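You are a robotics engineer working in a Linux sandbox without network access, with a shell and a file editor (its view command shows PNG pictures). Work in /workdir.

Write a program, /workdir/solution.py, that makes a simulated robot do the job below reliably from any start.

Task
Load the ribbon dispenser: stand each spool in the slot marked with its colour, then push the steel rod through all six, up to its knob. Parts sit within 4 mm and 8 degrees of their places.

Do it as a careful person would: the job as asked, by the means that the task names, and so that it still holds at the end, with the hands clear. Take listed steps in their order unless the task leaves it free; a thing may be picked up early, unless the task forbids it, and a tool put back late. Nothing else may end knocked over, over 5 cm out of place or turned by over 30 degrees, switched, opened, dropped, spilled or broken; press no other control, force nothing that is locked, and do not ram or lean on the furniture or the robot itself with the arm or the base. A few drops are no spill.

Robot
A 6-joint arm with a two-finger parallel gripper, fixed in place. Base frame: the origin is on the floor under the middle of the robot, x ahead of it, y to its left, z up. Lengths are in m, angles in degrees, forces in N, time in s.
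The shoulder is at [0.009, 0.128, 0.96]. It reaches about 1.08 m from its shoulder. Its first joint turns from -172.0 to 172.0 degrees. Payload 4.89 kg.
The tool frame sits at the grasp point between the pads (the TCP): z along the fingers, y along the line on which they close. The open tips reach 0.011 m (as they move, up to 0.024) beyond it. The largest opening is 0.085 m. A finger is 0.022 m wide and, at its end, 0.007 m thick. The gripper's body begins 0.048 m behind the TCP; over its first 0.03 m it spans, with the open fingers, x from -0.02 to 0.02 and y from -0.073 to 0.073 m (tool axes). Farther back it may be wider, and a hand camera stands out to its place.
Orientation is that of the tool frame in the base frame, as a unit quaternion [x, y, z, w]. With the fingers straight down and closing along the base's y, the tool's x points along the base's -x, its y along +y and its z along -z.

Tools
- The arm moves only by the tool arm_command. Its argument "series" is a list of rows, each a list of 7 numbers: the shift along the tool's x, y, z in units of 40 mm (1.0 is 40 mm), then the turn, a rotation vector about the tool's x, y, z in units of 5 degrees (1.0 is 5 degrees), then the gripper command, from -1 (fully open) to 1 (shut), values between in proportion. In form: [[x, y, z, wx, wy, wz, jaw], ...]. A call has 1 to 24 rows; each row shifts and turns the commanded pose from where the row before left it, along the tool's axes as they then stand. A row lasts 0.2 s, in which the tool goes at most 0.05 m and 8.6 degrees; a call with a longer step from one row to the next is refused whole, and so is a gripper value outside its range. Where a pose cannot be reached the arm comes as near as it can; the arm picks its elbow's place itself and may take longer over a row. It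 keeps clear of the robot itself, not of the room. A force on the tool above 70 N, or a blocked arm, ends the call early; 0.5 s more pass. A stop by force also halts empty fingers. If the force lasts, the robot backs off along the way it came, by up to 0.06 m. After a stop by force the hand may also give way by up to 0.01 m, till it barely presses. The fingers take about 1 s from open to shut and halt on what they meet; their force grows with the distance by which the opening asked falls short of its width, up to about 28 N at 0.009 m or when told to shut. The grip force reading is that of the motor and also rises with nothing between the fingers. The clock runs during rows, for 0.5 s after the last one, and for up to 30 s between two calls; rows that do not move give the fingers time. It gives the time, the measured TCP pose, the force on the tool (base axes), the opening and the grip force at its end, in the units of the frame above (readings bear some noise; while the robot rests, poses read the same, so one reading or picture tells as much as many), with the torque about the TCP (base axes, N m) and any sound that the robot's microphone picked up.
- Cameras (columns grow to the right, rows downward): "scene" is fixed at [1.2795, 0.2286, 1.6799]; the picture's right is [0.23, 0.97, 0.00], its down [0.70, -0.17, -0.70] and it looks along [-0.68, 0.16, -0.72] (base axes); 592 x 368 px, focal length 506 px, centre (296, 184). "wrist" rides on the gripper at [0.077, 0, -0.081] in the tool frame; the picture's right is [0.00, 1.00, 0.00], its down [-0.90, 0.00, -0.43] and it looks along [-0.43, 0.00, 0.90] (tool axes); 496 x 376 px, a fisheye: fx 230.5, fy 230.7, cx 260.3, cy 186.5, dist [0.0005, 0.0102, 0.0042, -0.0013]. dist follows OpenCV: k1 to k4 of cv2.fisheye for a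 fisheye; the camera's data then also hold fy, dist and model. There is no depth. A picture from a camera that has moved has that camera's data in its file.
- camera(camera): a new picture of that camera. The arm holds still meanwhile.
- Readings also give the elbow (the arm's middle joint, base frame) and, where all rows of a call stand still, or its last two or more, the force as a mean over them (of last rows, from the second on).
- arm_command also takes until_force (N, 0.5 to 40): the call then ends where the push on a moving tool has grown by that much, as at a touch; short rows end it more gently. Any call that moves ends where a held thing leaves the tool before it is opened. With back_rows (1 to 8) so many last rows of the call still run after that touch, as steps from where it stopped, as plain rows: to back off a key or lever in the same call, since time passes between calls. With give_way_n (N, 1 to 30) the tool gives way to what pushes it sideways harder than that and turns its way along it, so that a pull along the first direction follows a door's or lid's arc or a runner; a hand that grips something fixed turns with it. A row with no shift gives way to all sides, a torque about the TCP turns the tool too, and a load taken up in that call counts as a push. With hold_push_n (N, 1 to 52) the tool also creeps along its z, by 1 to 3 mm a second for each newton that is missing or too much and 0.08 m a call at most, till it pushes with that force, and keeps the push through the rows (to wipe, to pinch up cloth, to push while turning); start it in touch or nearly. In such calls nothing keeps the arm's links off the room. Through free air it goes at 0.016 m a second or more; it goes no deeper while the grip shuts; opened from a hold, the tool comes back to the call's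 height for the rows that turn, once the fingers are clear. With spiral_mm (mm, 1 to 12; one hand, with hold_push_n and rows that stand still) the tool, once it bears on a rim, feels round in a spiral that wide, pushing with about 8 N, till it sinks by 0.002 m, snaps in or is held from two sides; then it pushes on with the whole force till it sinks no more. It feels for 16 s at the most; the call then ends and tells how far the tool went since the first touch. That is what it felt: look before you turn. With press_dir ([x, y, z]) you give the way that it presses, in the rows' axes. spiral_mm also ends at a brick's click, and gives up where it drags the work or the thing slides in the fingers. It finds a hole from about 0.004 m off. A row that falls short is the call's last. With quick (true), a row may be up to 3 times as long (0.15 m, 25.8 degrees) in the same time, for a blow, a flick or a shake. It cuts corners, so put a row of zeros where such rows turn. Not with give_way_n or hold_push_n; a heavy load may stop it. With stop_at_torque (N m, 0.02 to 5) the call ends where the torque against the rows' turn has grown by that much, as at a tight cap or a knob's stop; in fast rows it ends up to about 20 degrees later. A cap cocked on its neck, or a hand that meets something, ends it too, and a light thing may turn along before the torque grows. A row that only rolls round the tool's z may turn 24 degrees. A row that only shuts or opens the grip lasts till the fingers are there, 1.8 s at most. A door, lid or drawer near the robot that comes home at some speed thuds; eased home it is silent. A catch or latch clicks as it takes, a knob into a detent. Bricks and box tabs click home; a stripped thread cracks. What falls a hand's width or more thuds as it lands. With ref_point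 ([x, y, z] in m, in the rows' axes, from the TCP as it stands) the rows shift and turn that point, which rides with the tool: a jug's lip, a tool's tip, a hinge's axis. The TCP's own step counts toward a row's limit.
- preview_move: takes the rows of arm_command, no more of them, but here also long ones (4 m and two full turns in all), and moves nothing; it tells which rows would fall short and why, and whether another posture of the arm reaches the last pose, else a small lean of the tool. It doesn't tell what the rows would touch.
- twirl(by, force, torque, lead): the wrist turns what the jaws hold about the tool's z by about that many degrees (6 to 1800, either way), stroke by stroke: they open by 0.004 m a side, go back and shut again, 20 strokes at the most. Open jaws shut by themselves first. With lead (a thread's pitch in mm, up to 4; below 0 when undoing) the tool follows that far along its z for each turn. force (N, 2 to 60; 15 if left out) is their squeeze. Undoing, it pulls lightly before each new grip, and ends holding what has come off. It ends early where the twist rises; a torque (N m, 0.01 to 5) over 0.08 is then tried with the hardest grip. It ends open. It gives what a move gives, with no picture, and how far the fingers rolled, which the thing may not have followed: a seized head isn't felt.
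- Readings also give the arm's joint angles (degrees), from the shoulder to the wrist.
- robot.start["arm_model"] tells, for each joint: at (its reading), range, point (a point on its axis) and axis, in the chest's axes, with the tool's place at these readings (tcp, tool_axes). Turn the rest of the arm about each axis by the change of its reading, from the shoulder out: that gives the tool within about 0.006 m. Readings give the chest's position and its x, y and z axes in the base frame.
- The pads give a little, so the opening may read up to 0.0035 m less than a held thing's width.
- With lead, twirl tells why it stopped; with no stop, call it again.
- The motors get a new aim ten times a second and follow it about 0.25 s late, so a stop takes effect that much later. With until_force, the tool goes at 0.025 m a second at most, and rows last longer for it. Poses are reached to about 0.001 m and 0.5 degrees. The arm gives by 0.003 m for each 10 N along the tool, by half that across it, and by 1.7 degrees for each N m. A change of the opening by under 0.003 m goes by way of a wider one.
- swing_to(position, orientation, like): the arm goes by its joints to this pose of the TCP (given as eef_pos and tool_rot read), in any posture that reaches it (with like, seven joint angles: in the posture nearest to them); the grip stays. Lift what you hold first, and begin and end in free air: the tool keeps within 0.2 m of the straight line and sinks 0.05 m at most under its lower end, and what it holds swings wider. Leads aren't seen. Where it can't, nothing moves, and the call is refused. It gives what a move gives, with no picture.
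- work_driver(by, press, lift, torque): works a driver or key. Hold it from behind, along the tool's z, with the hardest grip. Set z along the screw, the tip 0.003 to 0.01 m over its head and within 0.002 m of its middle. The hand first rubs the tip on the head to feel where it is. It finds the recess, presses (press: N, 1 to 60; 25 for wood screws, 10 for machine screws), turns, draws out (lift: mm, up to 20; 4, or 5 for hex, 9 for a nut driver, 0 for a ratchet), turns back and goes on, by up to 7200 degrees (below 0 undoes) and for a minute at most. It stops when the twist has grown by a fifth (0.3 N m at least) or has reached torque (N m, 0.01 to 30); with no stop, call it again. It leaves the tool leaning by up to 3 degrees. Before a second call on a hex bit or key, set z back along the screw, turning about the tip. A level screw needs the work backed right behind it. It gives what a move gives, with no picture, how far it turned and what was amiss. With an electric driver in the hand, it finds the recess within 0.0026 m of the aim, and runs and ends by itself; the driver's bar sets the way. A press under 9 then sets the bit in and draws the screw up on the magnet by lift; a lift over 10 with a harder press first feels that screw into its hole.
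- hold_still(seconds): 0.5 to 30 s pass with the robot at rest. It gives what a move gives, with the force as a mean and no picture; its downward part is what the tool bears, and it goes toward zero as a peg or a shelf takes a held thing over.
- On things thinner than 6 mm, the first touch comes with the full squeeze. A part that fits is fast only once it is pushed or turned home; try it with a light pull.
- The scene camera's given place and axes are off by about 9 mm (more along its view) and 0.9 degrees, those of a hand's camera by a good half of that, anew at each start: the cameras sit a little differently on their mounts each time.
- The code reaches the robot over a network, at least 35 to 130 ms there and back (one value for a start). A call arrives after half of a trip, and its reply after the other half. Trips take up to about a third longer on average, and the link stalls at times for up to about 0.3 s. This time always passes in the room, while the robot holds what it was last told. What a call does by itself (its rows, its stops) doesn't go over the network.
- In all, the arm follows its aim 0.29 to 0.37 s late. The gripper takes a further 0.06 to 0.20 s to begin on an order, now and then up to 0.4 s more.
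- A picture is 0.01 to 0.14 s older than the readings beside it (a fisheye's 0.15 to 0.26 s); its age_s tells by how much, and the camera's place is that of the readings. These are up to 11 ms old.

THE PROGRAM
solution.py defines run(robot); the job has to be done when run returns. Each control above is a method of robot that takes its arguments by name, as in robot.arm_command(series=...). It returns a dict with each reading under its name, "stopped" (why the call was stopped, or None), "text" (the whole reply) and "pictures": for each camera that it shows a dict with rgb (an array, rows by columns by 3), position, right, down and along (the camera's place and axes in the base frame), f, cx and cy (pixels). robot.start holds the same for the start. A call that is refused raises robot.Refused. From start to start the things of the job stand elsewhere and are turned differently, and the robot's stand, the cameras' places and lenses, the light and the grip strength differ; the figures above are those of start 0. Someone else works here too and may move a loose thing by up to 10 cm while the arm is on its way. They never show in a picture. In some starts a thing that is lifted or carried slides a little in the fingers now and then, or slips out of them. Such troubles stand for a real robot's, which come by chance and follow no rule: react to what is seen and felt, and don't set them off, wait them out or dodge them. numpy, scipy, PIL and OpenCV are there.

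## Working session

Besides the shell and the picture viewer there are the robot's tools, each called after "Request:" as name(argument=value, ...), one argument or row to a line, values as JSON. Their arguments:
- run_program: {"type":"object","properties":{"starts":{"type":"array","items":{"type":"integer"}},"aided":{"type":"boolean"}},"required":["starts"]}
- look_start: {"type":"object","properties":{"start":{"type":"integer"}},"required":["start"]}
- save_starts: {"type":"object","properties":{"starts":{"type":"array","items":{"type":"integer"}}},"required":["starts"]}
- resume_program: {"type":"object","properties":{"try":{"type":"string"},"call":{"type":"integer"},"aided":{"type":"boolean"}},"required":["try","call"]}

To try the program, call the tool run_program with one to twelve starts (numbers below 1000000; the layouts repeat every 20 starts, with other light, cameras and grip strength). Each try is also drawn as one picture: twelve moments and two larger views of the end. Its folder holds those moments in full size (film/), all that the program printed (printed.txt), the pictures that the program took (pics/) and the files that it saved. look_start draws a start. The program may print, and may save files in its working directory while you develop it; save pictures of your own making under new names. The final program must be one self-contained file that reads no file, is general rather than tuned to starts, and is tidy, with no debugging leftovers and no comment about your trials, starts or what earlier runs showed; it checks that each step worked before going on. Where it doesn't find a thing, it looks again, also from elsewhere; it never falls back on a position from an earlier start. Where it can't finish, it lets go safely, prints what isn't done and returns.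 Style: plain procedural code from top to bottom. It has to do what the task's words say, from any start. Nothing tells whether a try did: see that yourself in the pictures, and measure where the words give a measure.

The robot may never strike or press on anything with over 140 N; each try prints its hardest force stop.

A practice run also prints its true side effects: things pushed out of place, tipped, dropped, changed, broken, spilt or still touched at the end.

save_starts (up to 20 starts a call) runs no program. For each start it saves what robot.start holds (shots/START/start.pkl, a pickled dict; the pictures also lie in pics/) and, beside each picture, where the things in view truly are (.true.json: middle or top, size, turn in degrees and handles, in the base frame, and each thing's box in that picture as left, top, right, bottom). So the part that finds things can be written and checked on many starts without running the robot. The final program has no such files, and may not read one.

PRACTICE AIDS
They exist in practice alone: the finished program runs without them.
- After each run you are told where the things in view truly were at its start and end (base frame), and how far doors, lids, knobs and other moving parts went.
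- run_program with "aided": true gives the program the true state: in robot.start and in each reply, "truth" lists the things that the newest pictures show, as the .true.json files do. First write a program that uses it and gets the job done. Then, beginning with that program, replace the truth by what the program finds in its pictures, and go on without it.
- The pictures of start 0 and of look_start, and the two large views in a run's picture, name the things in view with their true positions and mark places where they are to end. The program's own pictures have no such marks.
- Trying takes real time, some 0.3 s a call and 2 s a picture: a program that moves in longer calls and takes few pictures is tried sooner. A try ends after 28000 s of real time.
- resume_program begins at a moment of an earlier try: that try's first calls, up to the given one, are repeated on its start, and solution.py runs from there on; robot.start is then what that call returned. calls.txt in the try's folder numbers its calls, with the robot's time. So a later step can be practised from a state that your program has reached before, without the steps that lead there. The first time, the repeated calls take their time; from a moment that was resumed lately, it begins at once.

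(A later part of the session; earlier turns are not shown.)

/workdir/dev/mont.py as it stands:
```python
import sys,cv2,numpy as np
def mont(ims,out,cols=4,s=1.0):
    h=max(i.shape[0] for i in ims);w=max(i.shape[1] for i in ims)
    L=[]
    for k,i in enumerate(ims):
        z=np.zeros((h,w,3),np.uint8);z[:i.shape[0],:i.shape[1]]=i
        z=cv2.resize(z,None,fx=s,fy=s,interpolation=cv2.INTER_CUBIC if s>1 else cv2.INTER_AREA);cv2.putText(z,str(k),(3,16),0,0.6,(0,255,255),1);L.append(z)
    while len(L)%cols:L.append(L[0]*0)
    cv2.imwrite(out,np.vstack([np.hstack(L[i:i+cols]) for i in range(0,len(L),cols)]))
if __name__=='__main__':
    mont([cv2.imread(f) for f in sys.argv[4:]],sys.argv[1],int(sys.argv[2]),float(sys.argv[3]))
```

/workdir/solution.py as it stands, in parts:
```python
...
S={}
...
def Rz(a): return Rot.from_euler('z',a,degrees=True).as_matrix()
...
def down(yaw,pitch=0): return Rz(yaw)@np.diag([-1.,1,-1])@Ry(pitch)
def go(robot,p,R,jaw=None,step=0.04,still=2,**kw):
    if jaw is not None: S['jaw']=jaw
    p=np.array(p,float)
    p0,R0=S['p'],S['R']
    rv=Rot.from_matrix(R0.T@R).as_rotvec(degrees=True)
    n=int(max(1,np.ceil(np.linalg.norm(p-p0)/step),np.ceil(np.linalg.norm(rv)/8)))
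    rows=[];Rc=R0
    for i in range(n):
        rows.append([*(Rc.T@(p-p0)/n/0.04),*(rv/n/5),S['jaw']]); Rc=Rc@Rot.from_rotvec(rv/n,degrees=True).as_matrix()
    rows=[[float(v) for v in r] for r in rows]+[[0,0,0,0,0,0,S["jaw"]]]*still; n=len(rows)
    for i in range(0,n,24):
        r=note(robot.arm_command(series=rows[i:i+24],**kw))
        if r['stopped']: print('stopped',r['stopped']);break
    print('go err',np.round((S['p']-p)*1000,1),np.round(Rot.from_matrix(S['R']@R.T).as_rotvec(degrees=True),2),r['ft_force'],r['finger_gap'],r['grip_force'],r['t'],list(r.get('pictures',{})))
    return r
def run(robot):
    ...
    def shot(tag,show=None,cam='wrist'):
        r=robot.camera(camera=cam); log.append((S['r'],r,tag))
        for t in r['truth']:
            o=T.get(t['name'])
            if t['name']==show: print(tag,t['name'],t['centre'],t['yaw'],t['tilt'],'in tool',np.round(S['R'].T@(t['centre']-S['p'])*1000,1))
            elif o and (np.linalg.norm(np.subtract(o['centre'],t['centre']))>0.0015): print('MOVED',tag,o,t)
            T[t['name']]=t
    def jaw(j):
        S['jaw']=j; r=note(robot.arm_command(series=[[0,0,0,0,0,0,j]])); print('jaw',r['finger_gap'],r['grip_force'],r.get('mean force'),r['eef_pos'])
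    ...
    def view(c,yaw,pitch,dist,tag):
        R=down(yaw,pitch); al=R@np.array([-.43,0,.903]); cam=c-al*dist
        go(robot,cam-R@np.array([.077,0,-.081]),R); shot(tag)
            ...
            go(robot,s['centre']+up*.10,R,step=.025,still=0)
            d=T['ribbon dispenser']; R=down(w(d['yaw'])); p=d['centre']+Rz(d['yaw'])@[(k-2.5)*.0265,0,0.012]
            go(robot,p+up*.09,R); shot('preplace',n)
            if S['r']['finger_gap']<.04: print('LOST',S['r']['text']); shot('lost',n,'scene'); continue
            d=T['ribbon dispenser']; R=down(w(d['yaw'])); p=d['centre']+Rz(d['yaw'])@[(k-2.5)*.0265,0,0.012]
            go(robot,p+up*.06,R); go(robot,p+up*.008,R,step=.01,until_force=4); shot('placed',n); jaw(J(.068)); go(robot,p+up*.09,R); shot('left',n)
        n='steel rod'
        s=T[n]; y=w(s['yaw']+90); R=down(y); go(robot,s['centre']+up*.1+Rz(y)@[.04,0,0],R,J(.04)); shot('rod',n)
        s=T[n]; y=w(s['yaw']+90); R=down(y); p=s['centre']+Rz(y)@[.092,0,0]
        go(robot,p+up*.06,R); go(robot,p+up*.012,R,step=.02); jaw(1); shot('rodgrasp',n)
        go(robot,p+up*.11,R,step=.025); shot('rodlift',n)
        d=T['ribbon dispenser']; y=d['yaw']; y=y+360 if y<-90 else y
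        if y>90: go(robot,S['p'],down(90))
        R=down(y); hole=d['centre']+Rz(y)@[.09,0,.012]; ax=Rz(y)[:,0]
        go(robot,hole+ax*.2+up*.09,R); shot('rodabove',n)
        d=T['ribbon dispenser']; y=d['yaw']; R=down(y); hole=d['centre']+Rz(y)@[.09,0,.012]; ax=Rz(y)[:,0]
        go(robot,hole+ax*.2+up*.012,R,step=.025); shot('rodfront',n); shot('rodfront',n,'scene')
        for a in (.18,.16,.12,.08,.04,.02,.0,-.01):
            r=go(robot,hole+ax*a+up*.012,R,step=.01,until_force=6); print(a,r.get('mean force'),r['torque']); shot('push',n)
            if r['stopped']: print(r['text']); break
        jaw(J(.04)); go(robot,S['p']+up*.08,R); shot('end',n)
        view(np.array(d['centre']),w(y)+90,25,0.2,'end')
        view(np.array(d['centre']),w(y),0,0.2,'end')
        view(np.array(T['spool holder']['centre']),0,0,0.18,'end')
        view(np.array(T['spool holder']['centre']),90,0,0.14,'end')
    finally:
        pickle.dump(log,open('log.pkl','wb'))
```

```bash
cd /workdir; grep -v -e "ribbon bow" -e "tied ribbon" -e elastic runs/004_start15/printed.txt | awk '/^rod /{f=1} f||!/^go err/' | cut -c1-260 | head -100
```

```text
prepick red spool [0.574, 0.426, 0.736] -90.0 90 in tool [ 0.8 -1.1 90.9]
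jaw 0.0543 23.5 [0.06, 0.01, 0.14] [0.5744, 0.4249, 0.7471]
grasp red spool [0.574, 0.425, 0.736] -90.0 90 in tool [ 0.4  0.1 11.1]
preplace red spool [0.272, 0.528, 0.823] -88.0 90 in tool [ 0.4  0.4 10.6]
stopped stopped in row 6: the force on the tool changed by as much as was asked; the commanded pose now lies on the row's line, as far along as the tool got
placed red spool [0.27, 0.527, 0.76] -87.0 90 in tool [ 1.1 -0.5 10.5]
jaw 0.0681 0.1 [0.17, -0.12, -0.02] [0.2706, 0.5277, 0.7707]
left red spool [0.272, 0.529, 0.746] -84.0 90 in tool [ 0.1  2.1 89.4]
prepick gold spool [0.626, 0.425, 0.736] -90.0 90 in tool [-1.2 -1.  89.5]
jaw 0.0535 23.6 [0.06, -0.04, 0.18] [0.6261, 0.4252, 0.7466]
grasp gold spool [0.626, 0.425, 0.736] -90.0 90 in tool [ 0.1 -0.2 10.6]
preplace gold spool [0.296, 0.532, 0.824] -92.0 90 in tool [ 1.  -0.2 10.8]
stopped stopped in row 8: the force on the tool changed by as much as was asked; the commanded pose now lies on the row's line, as far along as the tool got
placed gold spool [0.298, 0.531, 0.746] -91.0 90 in tool [ 0.1 -0.  10.7]
jaw 0.0689 0.0 [-0.04, -0.08, -0.05] [0.2981, 0.531, 0.7567]
left gold spool [0.297, 0.532, 0.746] -83.0 90 in tool [ 0.4  1.4 88.6]
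prepick green spool [0.496, 0.426, 0.736] -90.0 90 in tool [ 1.1 -0.2 91.5]
jaw 0.0537 24.1 [-0.33, -0.18, 1.4] [0.4947, 0.4265, 0.7467]
grasp green spool [0.496, 0.427, 0.736] -87.0 90 in tool [-1.3  0.4 10.7]
preplace green spool [0.324, 0.534, 0.825] -82.0 90 in tool [-1.   0.2  9. ]
stopped stopped in row 8: the force on the tool changed by as much as was asked; the commanded pose now lies on the row's line, as far along as the tool got
placed green spool [0.325, 0.535, 0.746] -82.0 90 in tool [-0.9  0.7  9.2]
jaw 0.0687 0.0 [0.19, 0.16, -0.15] [0.3242, 0.5342, 0.7552]
left green spool [0.325, 0.535, 0.746] -83.0 90 in tool [-1.6 -0.2 88.8]
prepick pink spool [0.6, 0.426, 0.736] -90.0 90 in tool [ 0.8  1.2 89.8]
jaw 0.0535 24.1 [-0.16, -0.1, 0.22] [0.5994, 0.4263, 0.7477]
grasp pink spool [0.6, 0.426, 0.736] -88.0 90 in tool [-0.6 -0.3 11.7]
preplace pink spool [0.35, 0.538, 0.823] -87.0 90 in tool [-0.6 -0.2 11.1]
stopped stopped in row 7: the force on the tool changed by as much as was asked; the commanded pose now lies on the row's line, as far along as the tool got
placed pink spool [0.351, 0.538, 0.746] -75.0 90 in tool [-0.4 -0.1 11.7]
jaw 0.069 0.2 [-0.06, 0.18, 0.13] [0.3505, 0.5381, 0.7577]
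left pink spool [0.351, 0.539, 0.746] -83.0 90 in tool [-1.4  1.7 87.9]
prepick blue spool [0.522, 0.427, 0.736] -90.0 90 in tool [ 0.4 -1.  91.8]
jaw 0.0537 24.0 [0.0, -0.1, 0.17] [0.5204, 0.4261, 0.7467]
grasp blue spool [0.522, 0.426, 0.736] -92.0 90 in tool [-1.7 -0.1 10.7]
preplace blue spool [0.378, 0.541, 0.824] -76.0 90 in tool [-1.9  0.2 10.3]
stopped stopped in row 6: the force on the tool changed by as much as was asked; the commanded pose now lies on the row's line, as far along as the tool got
placed blue spool [0.377, 0.541, 0.757] -81.0 90 in tool [-1.5  0.4 10.4]
jaw 0.0688 0.1 [0.1, 0.07, -0.07] [0.3756, 0.5405, 0.7686]
left blue spool [0.376, 0.541, 0.746] -84.0 90 in tool [ 0.8  0.5 88. ]
prepick white spool [0.548, 0.427, 0.736] -90.0 90 in tool [ 1.5 -0.7 90.2]
jaw 0.0536 24.1 [0.11, 0.12, 0.19] [0.5478, 0.4271, 0.7474]
grasp white spool [0.548, 0.427, 0.736] -92.0 90 in tool [-0.2 -0.1 11.4]
preplace white spool [0.404, 0.543, 0.823] -92.0 90 in tool [-0.2  0.2 11.2]
stopped stopped in row 8: the force on the tool changed by as much as was asked; the commanded pose now lies on the row's line, as far along as the tool got
placed white spool [0.402, 0.545, 0.746] -91.0 90 in tool [ 0.6  0.2 11.7]
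jaw 0.0688 0.1 [0.08, -0.01, -0.05] [0.4026, 0.5449, 0.7577]
left white spool [0.402, 0.545, 0.746] -83.0 90 in tool [ 1.3  0.8 89.2]
rod steel rod [0.324, 0.396, 0.725] -87.0 90 in tool [39.5  1.1 99.7]
go err [ 0.4  0.5 -1.1] [ 0.34  0.01 -0.14] [-0.5, -0.8, -0.2] 0.0398 0.1 142.5 []
go err [-0.8  0.2  0.7] [-0.34 -0.24  0.44] [0.1, 0.5, 0.4] 0.0398 0.1 144.3 []
jaw 0.0195 23.4 [0.0, 0.3, 0.16] [0.4151, 0.4011, 0.7379]
rodgrasp steel rod [0.324, 0.396, 0.725] -87.0 90 in tool [91.3  0.4 12.5]
stopped stopped in row 6: the held thing left the tool; the commanded pose is now the measured one
go err [ 0.1 -0.5  0.4] [ 0.    0.   -0.02] [-0.3, 0.2, 0.2] 0.0001 19.5 148.3 []
rodlift steel rod [0.424, 0.236, 0.076] -88.0 113 in tool [ 5.000e-01 -1.645e+02  7.594e+02]
go err [-0.9 -1.  -1.1] [ 0.01 -0.23 -0.23] [0.6, 0.3, 0.7] 0.0001 19.3 151.1 []
rodabove steel rod [0.474, 0.205, 0.007] -128.0 88 in tool [ 195.2 -344.9  826.2]
go err [1.1 0.6 1. ] [0.1  0.24 0.22] [0.7, -0.2, -0.1] 0.0001 19.5 153.2 []
rodfront steel rod [0.474, 0.205, 0.007] -128.0 88 in tool [ 193.9 -346.6  751. ]
MOVED rodfront {'name': 'toy car chassis', 'centre': [0.67, 0.905, 0.71], 'size': [0.076, 0.026, 0.01], 'yaw': 180.0, 'tilt': 0, 'foot_top_z': [0.705, 0.715]} {'name': 'toy car chassis', 'centre': [0.55, 0.905, 0.711], 'size': [0.076, 0.026, 0.01], 'yaw': -180
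MOVED rodfront {'name': 'toy axle', 'centre': [0.571, 0.905, 0.71], 'size': [0.01, 0.031, 0.01], 'yaw': 180.0, 'tilt': 0, 'foot_top_z': [0.705, 0.715]} {'name': 'toy axle', 'centre': [0.529, 0.905, 0.71], 'size': [0.01, 0.031, 0.01], 'yaw': 180.0, 'tilt': 0, '
go err [-0.4 -0.  -0.8] [0.1  0.24 0.22] [0.3, 0.7, 0.5] 0.0001 19.9 155.6 []
0.18 [-0.11, 0.14, 0.06] [0.04, -0.01, 0.0]
MOVED push {'name': 'toy axle', 'centre': [0.529, 0.905, 0.71], 'size': [0.01, 0.031, 0.01], 'yaw': 180.0, 'tilt': 0, 'foot_top_z': [0.705, 0.715]} {'name': 'toy axle', 'centre': [0.571, 0.905, 0.71], 'size': [0.01, 0.031, 0.01], 'yaw': 180.0, 'tilt': 0, 'foot
MOVED push {'name': 'toy car chassis', 'centre': [0.55, 0.905, 0.711], 'size': [0.076, 0.026, 0.01], 'yaw': -180.0, 'tilt': 0, 'foot_top_z': [0.706, 0.716]} {'name': 'toy car chassis', 'centre': [0.67, 0.905, 0.71], 'size': [0.076, 0.026, 0.01], 'yaw': 180.0, 
MOVED push {'name': 'toy axle', 'centre': [0.571, 0.905, 0.71], 'size': [0.01, 0.031, 0.01], 'yaw': 180.0, 'tilt': 0, 'foot_top_z': [0.705, 0.715]} {'name': 'toy axle', 'centre': [0.529, 0.905, 0.71], 'size': [0.01, 0.031, 0.01], 'yaw': 180.0, 'tilt': 0, 'foot
MOVED push {'name': 'toy axle', 'centre': [0.529, 0.905, 0.71], 'size': [0.01, 0.031, 0.01], 'yaw': 180.0, 'tilt': 0, 'foot_top_z': [0.705, 0.715]} {'name': 'toy axle', 'centre': [0.464, 0.9, 0.71], 'size': [0.01, 0.031, 0.01], 'yaw': 180.0, 'tilt': 9, 'foot_t
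go err [0.3 0.7 0.8] [-0.09 -0.35 -0.35] [0.1, 0.0, -0.3] 0.0001 19.8 157.7 []
0.16 [0.16, -0.17, 0.16] [0.0, -0.01, 0.01]
MOVED push {'name': 'toy axle', 'centre': [0.464, 0.9, 0.71], 'size': [0.01, 0.031, 0.01], 'yaw': 180.0, 'tilt': 9, 'foot_top_z': [0.704, 0.716]} {'name': 'toy axle', 'centre': [0.571, 0.905, 0.71], 'size': [0.01, 0.031, 0.01], 'yaw': 180.0, 'tilt': 0, 'foot_t
MOVED push {'name': 'toy car chassis', 'centre': [0.67, 0.905, 0.71], 'size': [0.076, 0.026, 0.01], 'yaw': 180.0, 'tilt': 0, 'foot_top_z': [0.705, 0.715]} {'name': 'toy car chassis', 'centre': [0.55, 0.905, 0.711], 'size': [0.076, 0.026, 0.01], 'yaw': -180.0, 
MOVED push {'name': 'toy axle', 'centre': [0.571, 0.905, 0.71], 'size': [0.01, 0.031, 0.01], 'yaw': 180.0, 'tilt': 0, 'foot_top_z': [0.705, 0.715]} {'name': 'toy axle', 'centre': [0.529, 0.905, 0.71], 'size': [0.01, 0.031, 0.01], 'yaw': 180.0, 'tilt': 0, 'foot
MOVED push {'name': 'toy car chassis', 'centre': [0.55, 0.905, 0.711], 'size': [0.076, 0.026, 0.01], 'yaw': -180.0, 'tilt': 0, 'foot_top_z': [0.706, 0.716]} {'name': 'toy car chassis', 'centre': [0.67, 0.905, 0.71], 'size': [0.076, 0.026, 0.01], 'yaw': 180.0, 
go err [-0.1 -0.3 -0.1] [0.11 0.12 0.34] [0.2, 0.6, -0.1] 0.0001 19.0 160.6 []
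0.12 [0.28, -0.01, 0.25] [-0.03, 0.01, -0.02]
MOVED push {'name': 'toy car chassis', 'centre': [0.67, 0.905, 0.71], 'size': [0.076, 0.026, 0.01], 'yaw': 180.0, 'tilt': 0, 'foot_top_z': [0.705, 0.715]} {'name': 'toy car chassis', 'centre': [0.55, 0.905, 0.711], 'size': [0.076, 0.026, 0.01], 'yaw': -180.0, 
go err [-0.3 -0.4 -0.5] [ 0.11  0.12 -0.23] [0.5, -0.5, 0.2] 0.0001 19.0 163.6 []
0.08 [0.03, 0.0, 0.07] [0.02, -0.01, -0.01]
MOVED push {'name': 'toy axle', 'centre': [0.529, 0.905, 0.71], 'size': [0.01, 0.031, 0.01], 'yaw': 180.0, 'tilt': 0, 'foot_top_z': [0.705, 0.715]} {'name': 'toy axle', 'centre': [0.464, 0.9, 0.71], 'size': [0.01, 0.031, 0.01], 'yaw': 180.0, 'tilt': 9, 'foot_t
MOVED push {'name': 'toy axle', 'centre': [0.464, 0.9, 0.71], 'size': [0.01, 0.031, 0.01], 'yaw': 180.0, 'tilt': 9, 'foot_top_z': [0.704, 0.716]} {'name': 'toy axle', 'centre': [0.529, 0.905, 0.71], 'size': [0.01, 0.031, 0.01], 'yaw': 180.0, 'tilt': 0, 'foot_t
MOVED push {'name': 'toy axle', 'centre': [0.529, 0.905, 0.71], 'size': [0.01, 0.031, 0.01], 'yaw': 180.0, 'tilt': 0, 'foot_top_z': [0.705, 0.715]} {'name': 'toy axle', 'centre': [0.571, 0.905, 0.71], 'size': [0.01, 0.031, 0.01], 'yaw': 180.0, 'tilt': 0, 'foot
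go err [-0.1  0.4  0.5] [-0.22 -0.13 -0.23] [-0.7, -0.9, 0.0] 0.0001 19.4 166.5 []
0.04 [-0.26, -0.24, -0.16] [0.0, -0.01, -0.01]
MOVED push {'name': 'toy axle', 'centre': [0.571, 0.905, 0.71], 'size': [0.01, 0.031, 0.01], 'yaw': 180.0, 'tilt': 0, 'foot_top_z': [0.705, 0.715]} {'name': 'toy axle', 'centre': [0.464, 0.9, 0.71], 'size': [0.01, 0.031, 0.01], 'yaw': 180.0, 'tilt': 9, 'foot_t
MOVED push {'name': 'toy axle', 'centre': [0.464, 0.9, 0.71], 'size': [0.01, 0.031, 0.01], 'yaw': 180.0, 'tilt': 9, 'foot_top_z': [0.704, 0.716]} {'name': 'toy axle', 'centre': [0.529, 0.905, 0.71], 'size': [0.01, 0.031, 0.01], 'yaw': 180.0, 'tilt': 0, 'foot_t
go err [0.2 0.3 0.5] [-0.45 -0.14  0.34] [0.5, 0.5, -0.2] 0.0001 18.9 168.7 []
0.02 [0.03, 0.09, 0.25] [-0.02, -0.02, -0.03]
MOVED push {'name': 'toy axle', 'centre': [0.529, 0.905, 0.71], 'size': [0.01, 0.031, 0.01], 'yaw': 180.0, 'tilt': 0, 'foot_top_z': [0.705, 0.715]} {'name': 'toy axle', 'centre': [0.434, 0.9, 0.71], 'size': [0.01, 0.031, 0.01], 'yaw': 180.0, 'tilt': 9, 'foot_t
stopped stopped in row 4: the force on the tool changed by as much as was asked; the commanded pose now lies on the row's line, as far along as the tool got
go err [9.1 1.5 0.4] [ 0.35 -0.09  0.22] [-0.1, -1.0, -0.3] 0.0001 19.5 170.4 []
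0.0 None [-0.05, 0.0, 0.01]
MOVED push {'name': 'ribbon dispenser', 'centre': [0.337, 0.536, 0.733], 'size': [0.18, 0.068, 0.056], 'yaw': 7.0, 'tilt': 0, 'foot_top_z': [0.705, 0.761]} {'name': 'ribbon dispenser', 'centre': [0.33, 0.535, 0.733], 'size': [0.18, 0.068, 0.056], 'yaw': 7.0, '
MOVED push {'name': 'gold spool', 'centre': [0.297, 0.532, 0.746], 'size': [0.054, 0.054, 0.02], 'yaw': -83.0, 'tilt': 90, 'foot_top_z': [0.717, 0.775]} {'name': 'gold spool', 'centre': [0.29, 0.531, 0.746], 'size': [0.054, 0.054, 0.02], 'yaw': -83.0, 'tilt': 
MOVED push {'name': 'green spool', 'centre': [0.325, 0.535, 0.746], 'size': [0.054, 0.054, 0.02], 'yaw': -83.0, 'tilt': 90, 'foot_top_z': [0.715, 0.776]} {'name': 'green spool', 'centre': [0.318, 0.534, 0.746], 'size': [0.054, 0.054, 0.02], 'yaw': -83.0, 'tilt
MOVED push {'name': 'pink spool', 'centre': [0.351, 0.539, 0.746], 'size': [0.054, 0.054, 0.02], 'yaw': -83.0, 'tilt': 90, 'foot_top_z': [0.718, 0.774]} {'name': 'pink spool', 'centre': [0.343, 0.538, 0.746], 'size': [0.054, 0.054, 0.02], 'yaw': -83.0, 'tilt':
MOVED push {'name': 'blue spool', 'centre': [0.376, 0.541, 0.746], 'size': [0.054, 0.054, 0.02], 'yaw': -84.0, 'tilt': 90, 'foot_top_z': [0.716, 0.775]} {'name': 'blue spool', 'centre': [0.369, 0.54, 0.746], 'size': [0.054, 0.054, 0.02], 'yaw': -84.0, 'tilt': 
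MOVED push {'name': 'white spool', 'centre': [0.402, 0.545, 0.746], 'size': [0.054, 0.054, 0.02], 'yaw': -83.0, 'tilt': 90, 'foot_top_z': [0.719, 0.773]} {'name': 'white spool', 'centre': [0.395, 0.542, 0.746], 'size': [0.054, 0.054, 0.02], 'yaw': 97.0, 'tilt'
t: 170.4
eef_pos: [0.4354, 0.5485, 0.7574]
```

View /workdir/runs/004_start15/film.png

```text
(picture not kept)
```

```bash
cd /workdir; cat > /tmp/c.py <<'E'
import sys; sys.path.insert(0,'dev')
from geo import *
from mont import mont
log=pickle.load(open('runs/004_start15/log.pkl','rb'))
for i,(a,b,t) in enumerate(log):
    if t in('grasp','preplace','placed'): print(i,t,a['finger_gap'],a['grip_force'],a.get('mean force'),end=' | ')
I=[12,13,14,15,16,29,30,38]
mont([log[i][1]['pictures']['wrist']['rgb'][...,::-1] for i in I],'/tmp/v.png',4)
E
python /tmp/c.py; grep -n -B3 -A3 "left the tool" runs/004_start15/calls.txt | cut -c1-250
```

```text
8 grasp 0.0543 23.5 [0.06, 0.01, 0.14] | 9 preplace 0.0535 23.1 [-0.61, 0.45, -0.23] | 10 placed 0.0535 24.4 None | 13 grasp 0.0535 23.6 [0.06, -0.04, 0.18] | 14 preplace 0.0535 24.0 [-0.69, 0.41, -0.35] | 15 placed 0.0535 23.3 [0.13, -0.44, 5.44] | 18 grasp 0.0537 24.1 [-0.33, -0.18, 1.4] | 19 preplace 0.053 23.1 [-0.75, 0.34, -0.27] | 20 placed 0.053 23.3 [-0.73, 0.26, 3.45] | 23 grasp 0.0535 24.1 [-0.16, -0.1, 0.22] | 24 preplace 0.0535 23.6 [-0.64, 0.07, -0.22] | 25 placed 0.0535 23.6 None | 28 grasp 0.0537 24.0 [0.0, -0.1, 0.17] | 29 preplace 0.0537 24.1 [-0.29, 0.43, -0.47] | 30 placed 0.0537 23.6 None | 33 grasp 0.0536 24.1 [0.11, 0.12, 0.19] | 34 preplace 0.0536 24.0 [-0.33, 0.31, -0.4] | 35 placed 0.0536 23.8 [-0.87, -1.45, 6.97] | 
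```

View /tmp/v.png

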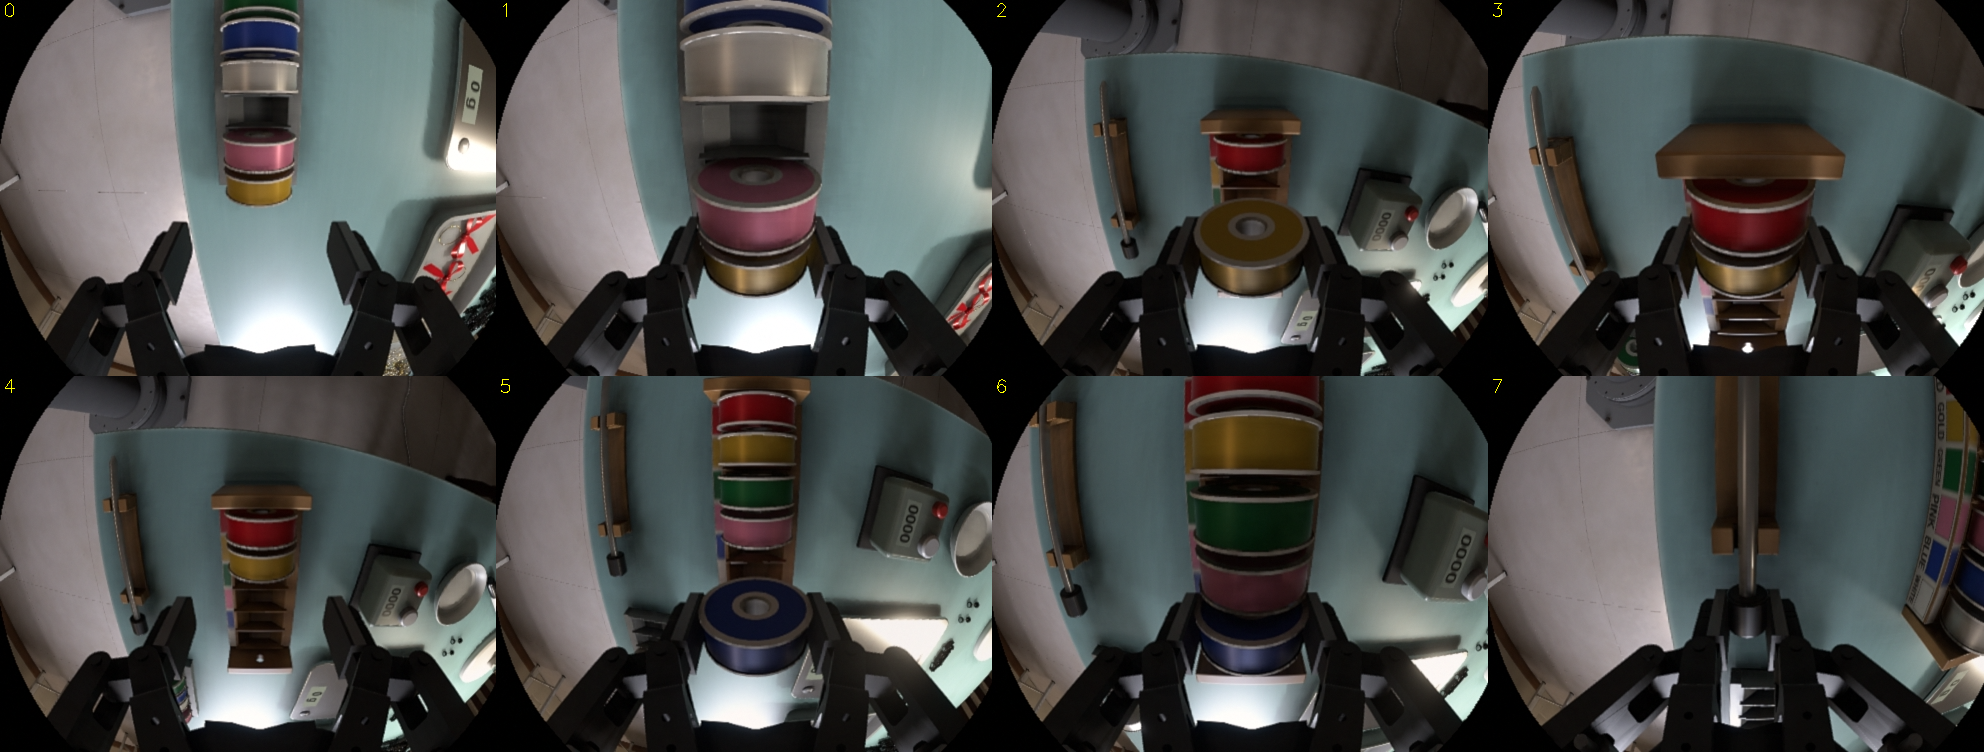

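```bash
cd /workdir; python - <<'E'
s=open('solution.py').read()
s=s.replace("S={}\n","S={}\nOUT=open('out.txt','w')\nimport builtins\ndef print(*a): builtins.print(*a,file=OUT,flush=True)\n")
s=s.replace("elif o and (np","elif o and any(k in t['name'] for k in('spool','rod','ribbon disp','tally counter','scale','dish')) and (np").replace("print('MOVED',tag,o,t)","print('MOVED',S['r']['t'],tag,t['name'],o['centre'],o.get('yaw'),t['centre'],t.get('yaw'),t.get('tilt'))")
s=s.replace("if r['stopped']: print('stopped',r['stopped']);break","if 'sound' in r['text'] or 'heard' in r['text']: print('SOUND',r['text'].replace('\\n',' | '))\n        if r['stopped']: print('stopped',r['t'],r['stopped'][:60]);break")
a=s.index("        s=T[n]; y=w(s['yaw']+90); R=down(y); p=");b=s.index("        view(np.array(d['centre']),w(y)+90,25,0.2")
s=s[:a]+'''        s=T[n]; y=w(s['yaw']+90); R=down(y); p=s['centre']+Rz(y)@[.03,0,0]
        go(robot,p+up*.06,R,J(.03)); go(robot,p+up*.012,R,step=.02); jaw(1); shot('rodgrasp',n)
        go(robot,p+up*.085,R,step=.02); shot('rodlift',n)
        d=T['ribbon dispenser']; y=d['yaw']; y=y+360 if y<-90 else y
        if y>90: go(robot,S['p'],down(90))
        R=down(y); hole=d['centre']+Rz(y)@[.09,0,.013]; ax=Rz(y)[:,0]
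        go(robot,hole+ax*.14+up*.065,R); shot('rodabove',n)
        if S['r']['finger_gap']<.004: print('LOST rod'); shot('lost',n,'scene'); return
        d=T['ribbon dispenser']; y=d['yaw']; R=down(y); hole=d['centre']+Rz(y)@[.09,0,.013]; ax=Rz(y)[:,0]
        go(robot,hole+ax*.14+up*.012,R,step=.025); shot('rodfront',n); shot('rodfront',n,'scene')
        for a in (.12,.08,.018):
            r=go(robot,hole+ax*a+up*.012,R,step=.01,until_force=4); print('push',a,r.get('mean force'),r['torque']); shot('push',n)
            if r['stopped']: break
        jaw(J(.035)); shot('rodrel',n); go(robot,S['p']+up*.03,R,still=0); go(robot,S['p']+ax*.064,R); shot('rodknob',n); go(robot,S['p']-up*.03,R,step=.015); jaw(1)
        r=go(robot,hole+ax*.012+up*.012,R,step=.005,until_force=3); print('push',a,r.get('mean force'),r['torque']); shot('push',n)
        jaw(J(.04)); go(robot,S['p']+up*.08,R); shot('end',n); S['jaw']=-1
        print('ROD', Rz(-y)@(np.array(T[n]['centre'])-T['ribbon dispenser']['centre']))
'''+s[b:]
s=s.replace("        view(np.array(T['spool holder']['centre']),0,0,0.18,'end')\n        view(np.array(T['spool holder']['centre']),90,0,0.14,'end')\n","        view(np.array([.46,.53,.73]),0,15,0.36,'over')\n")
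open('solution.py','w').write(s)
E
```

```text
(no output)
```

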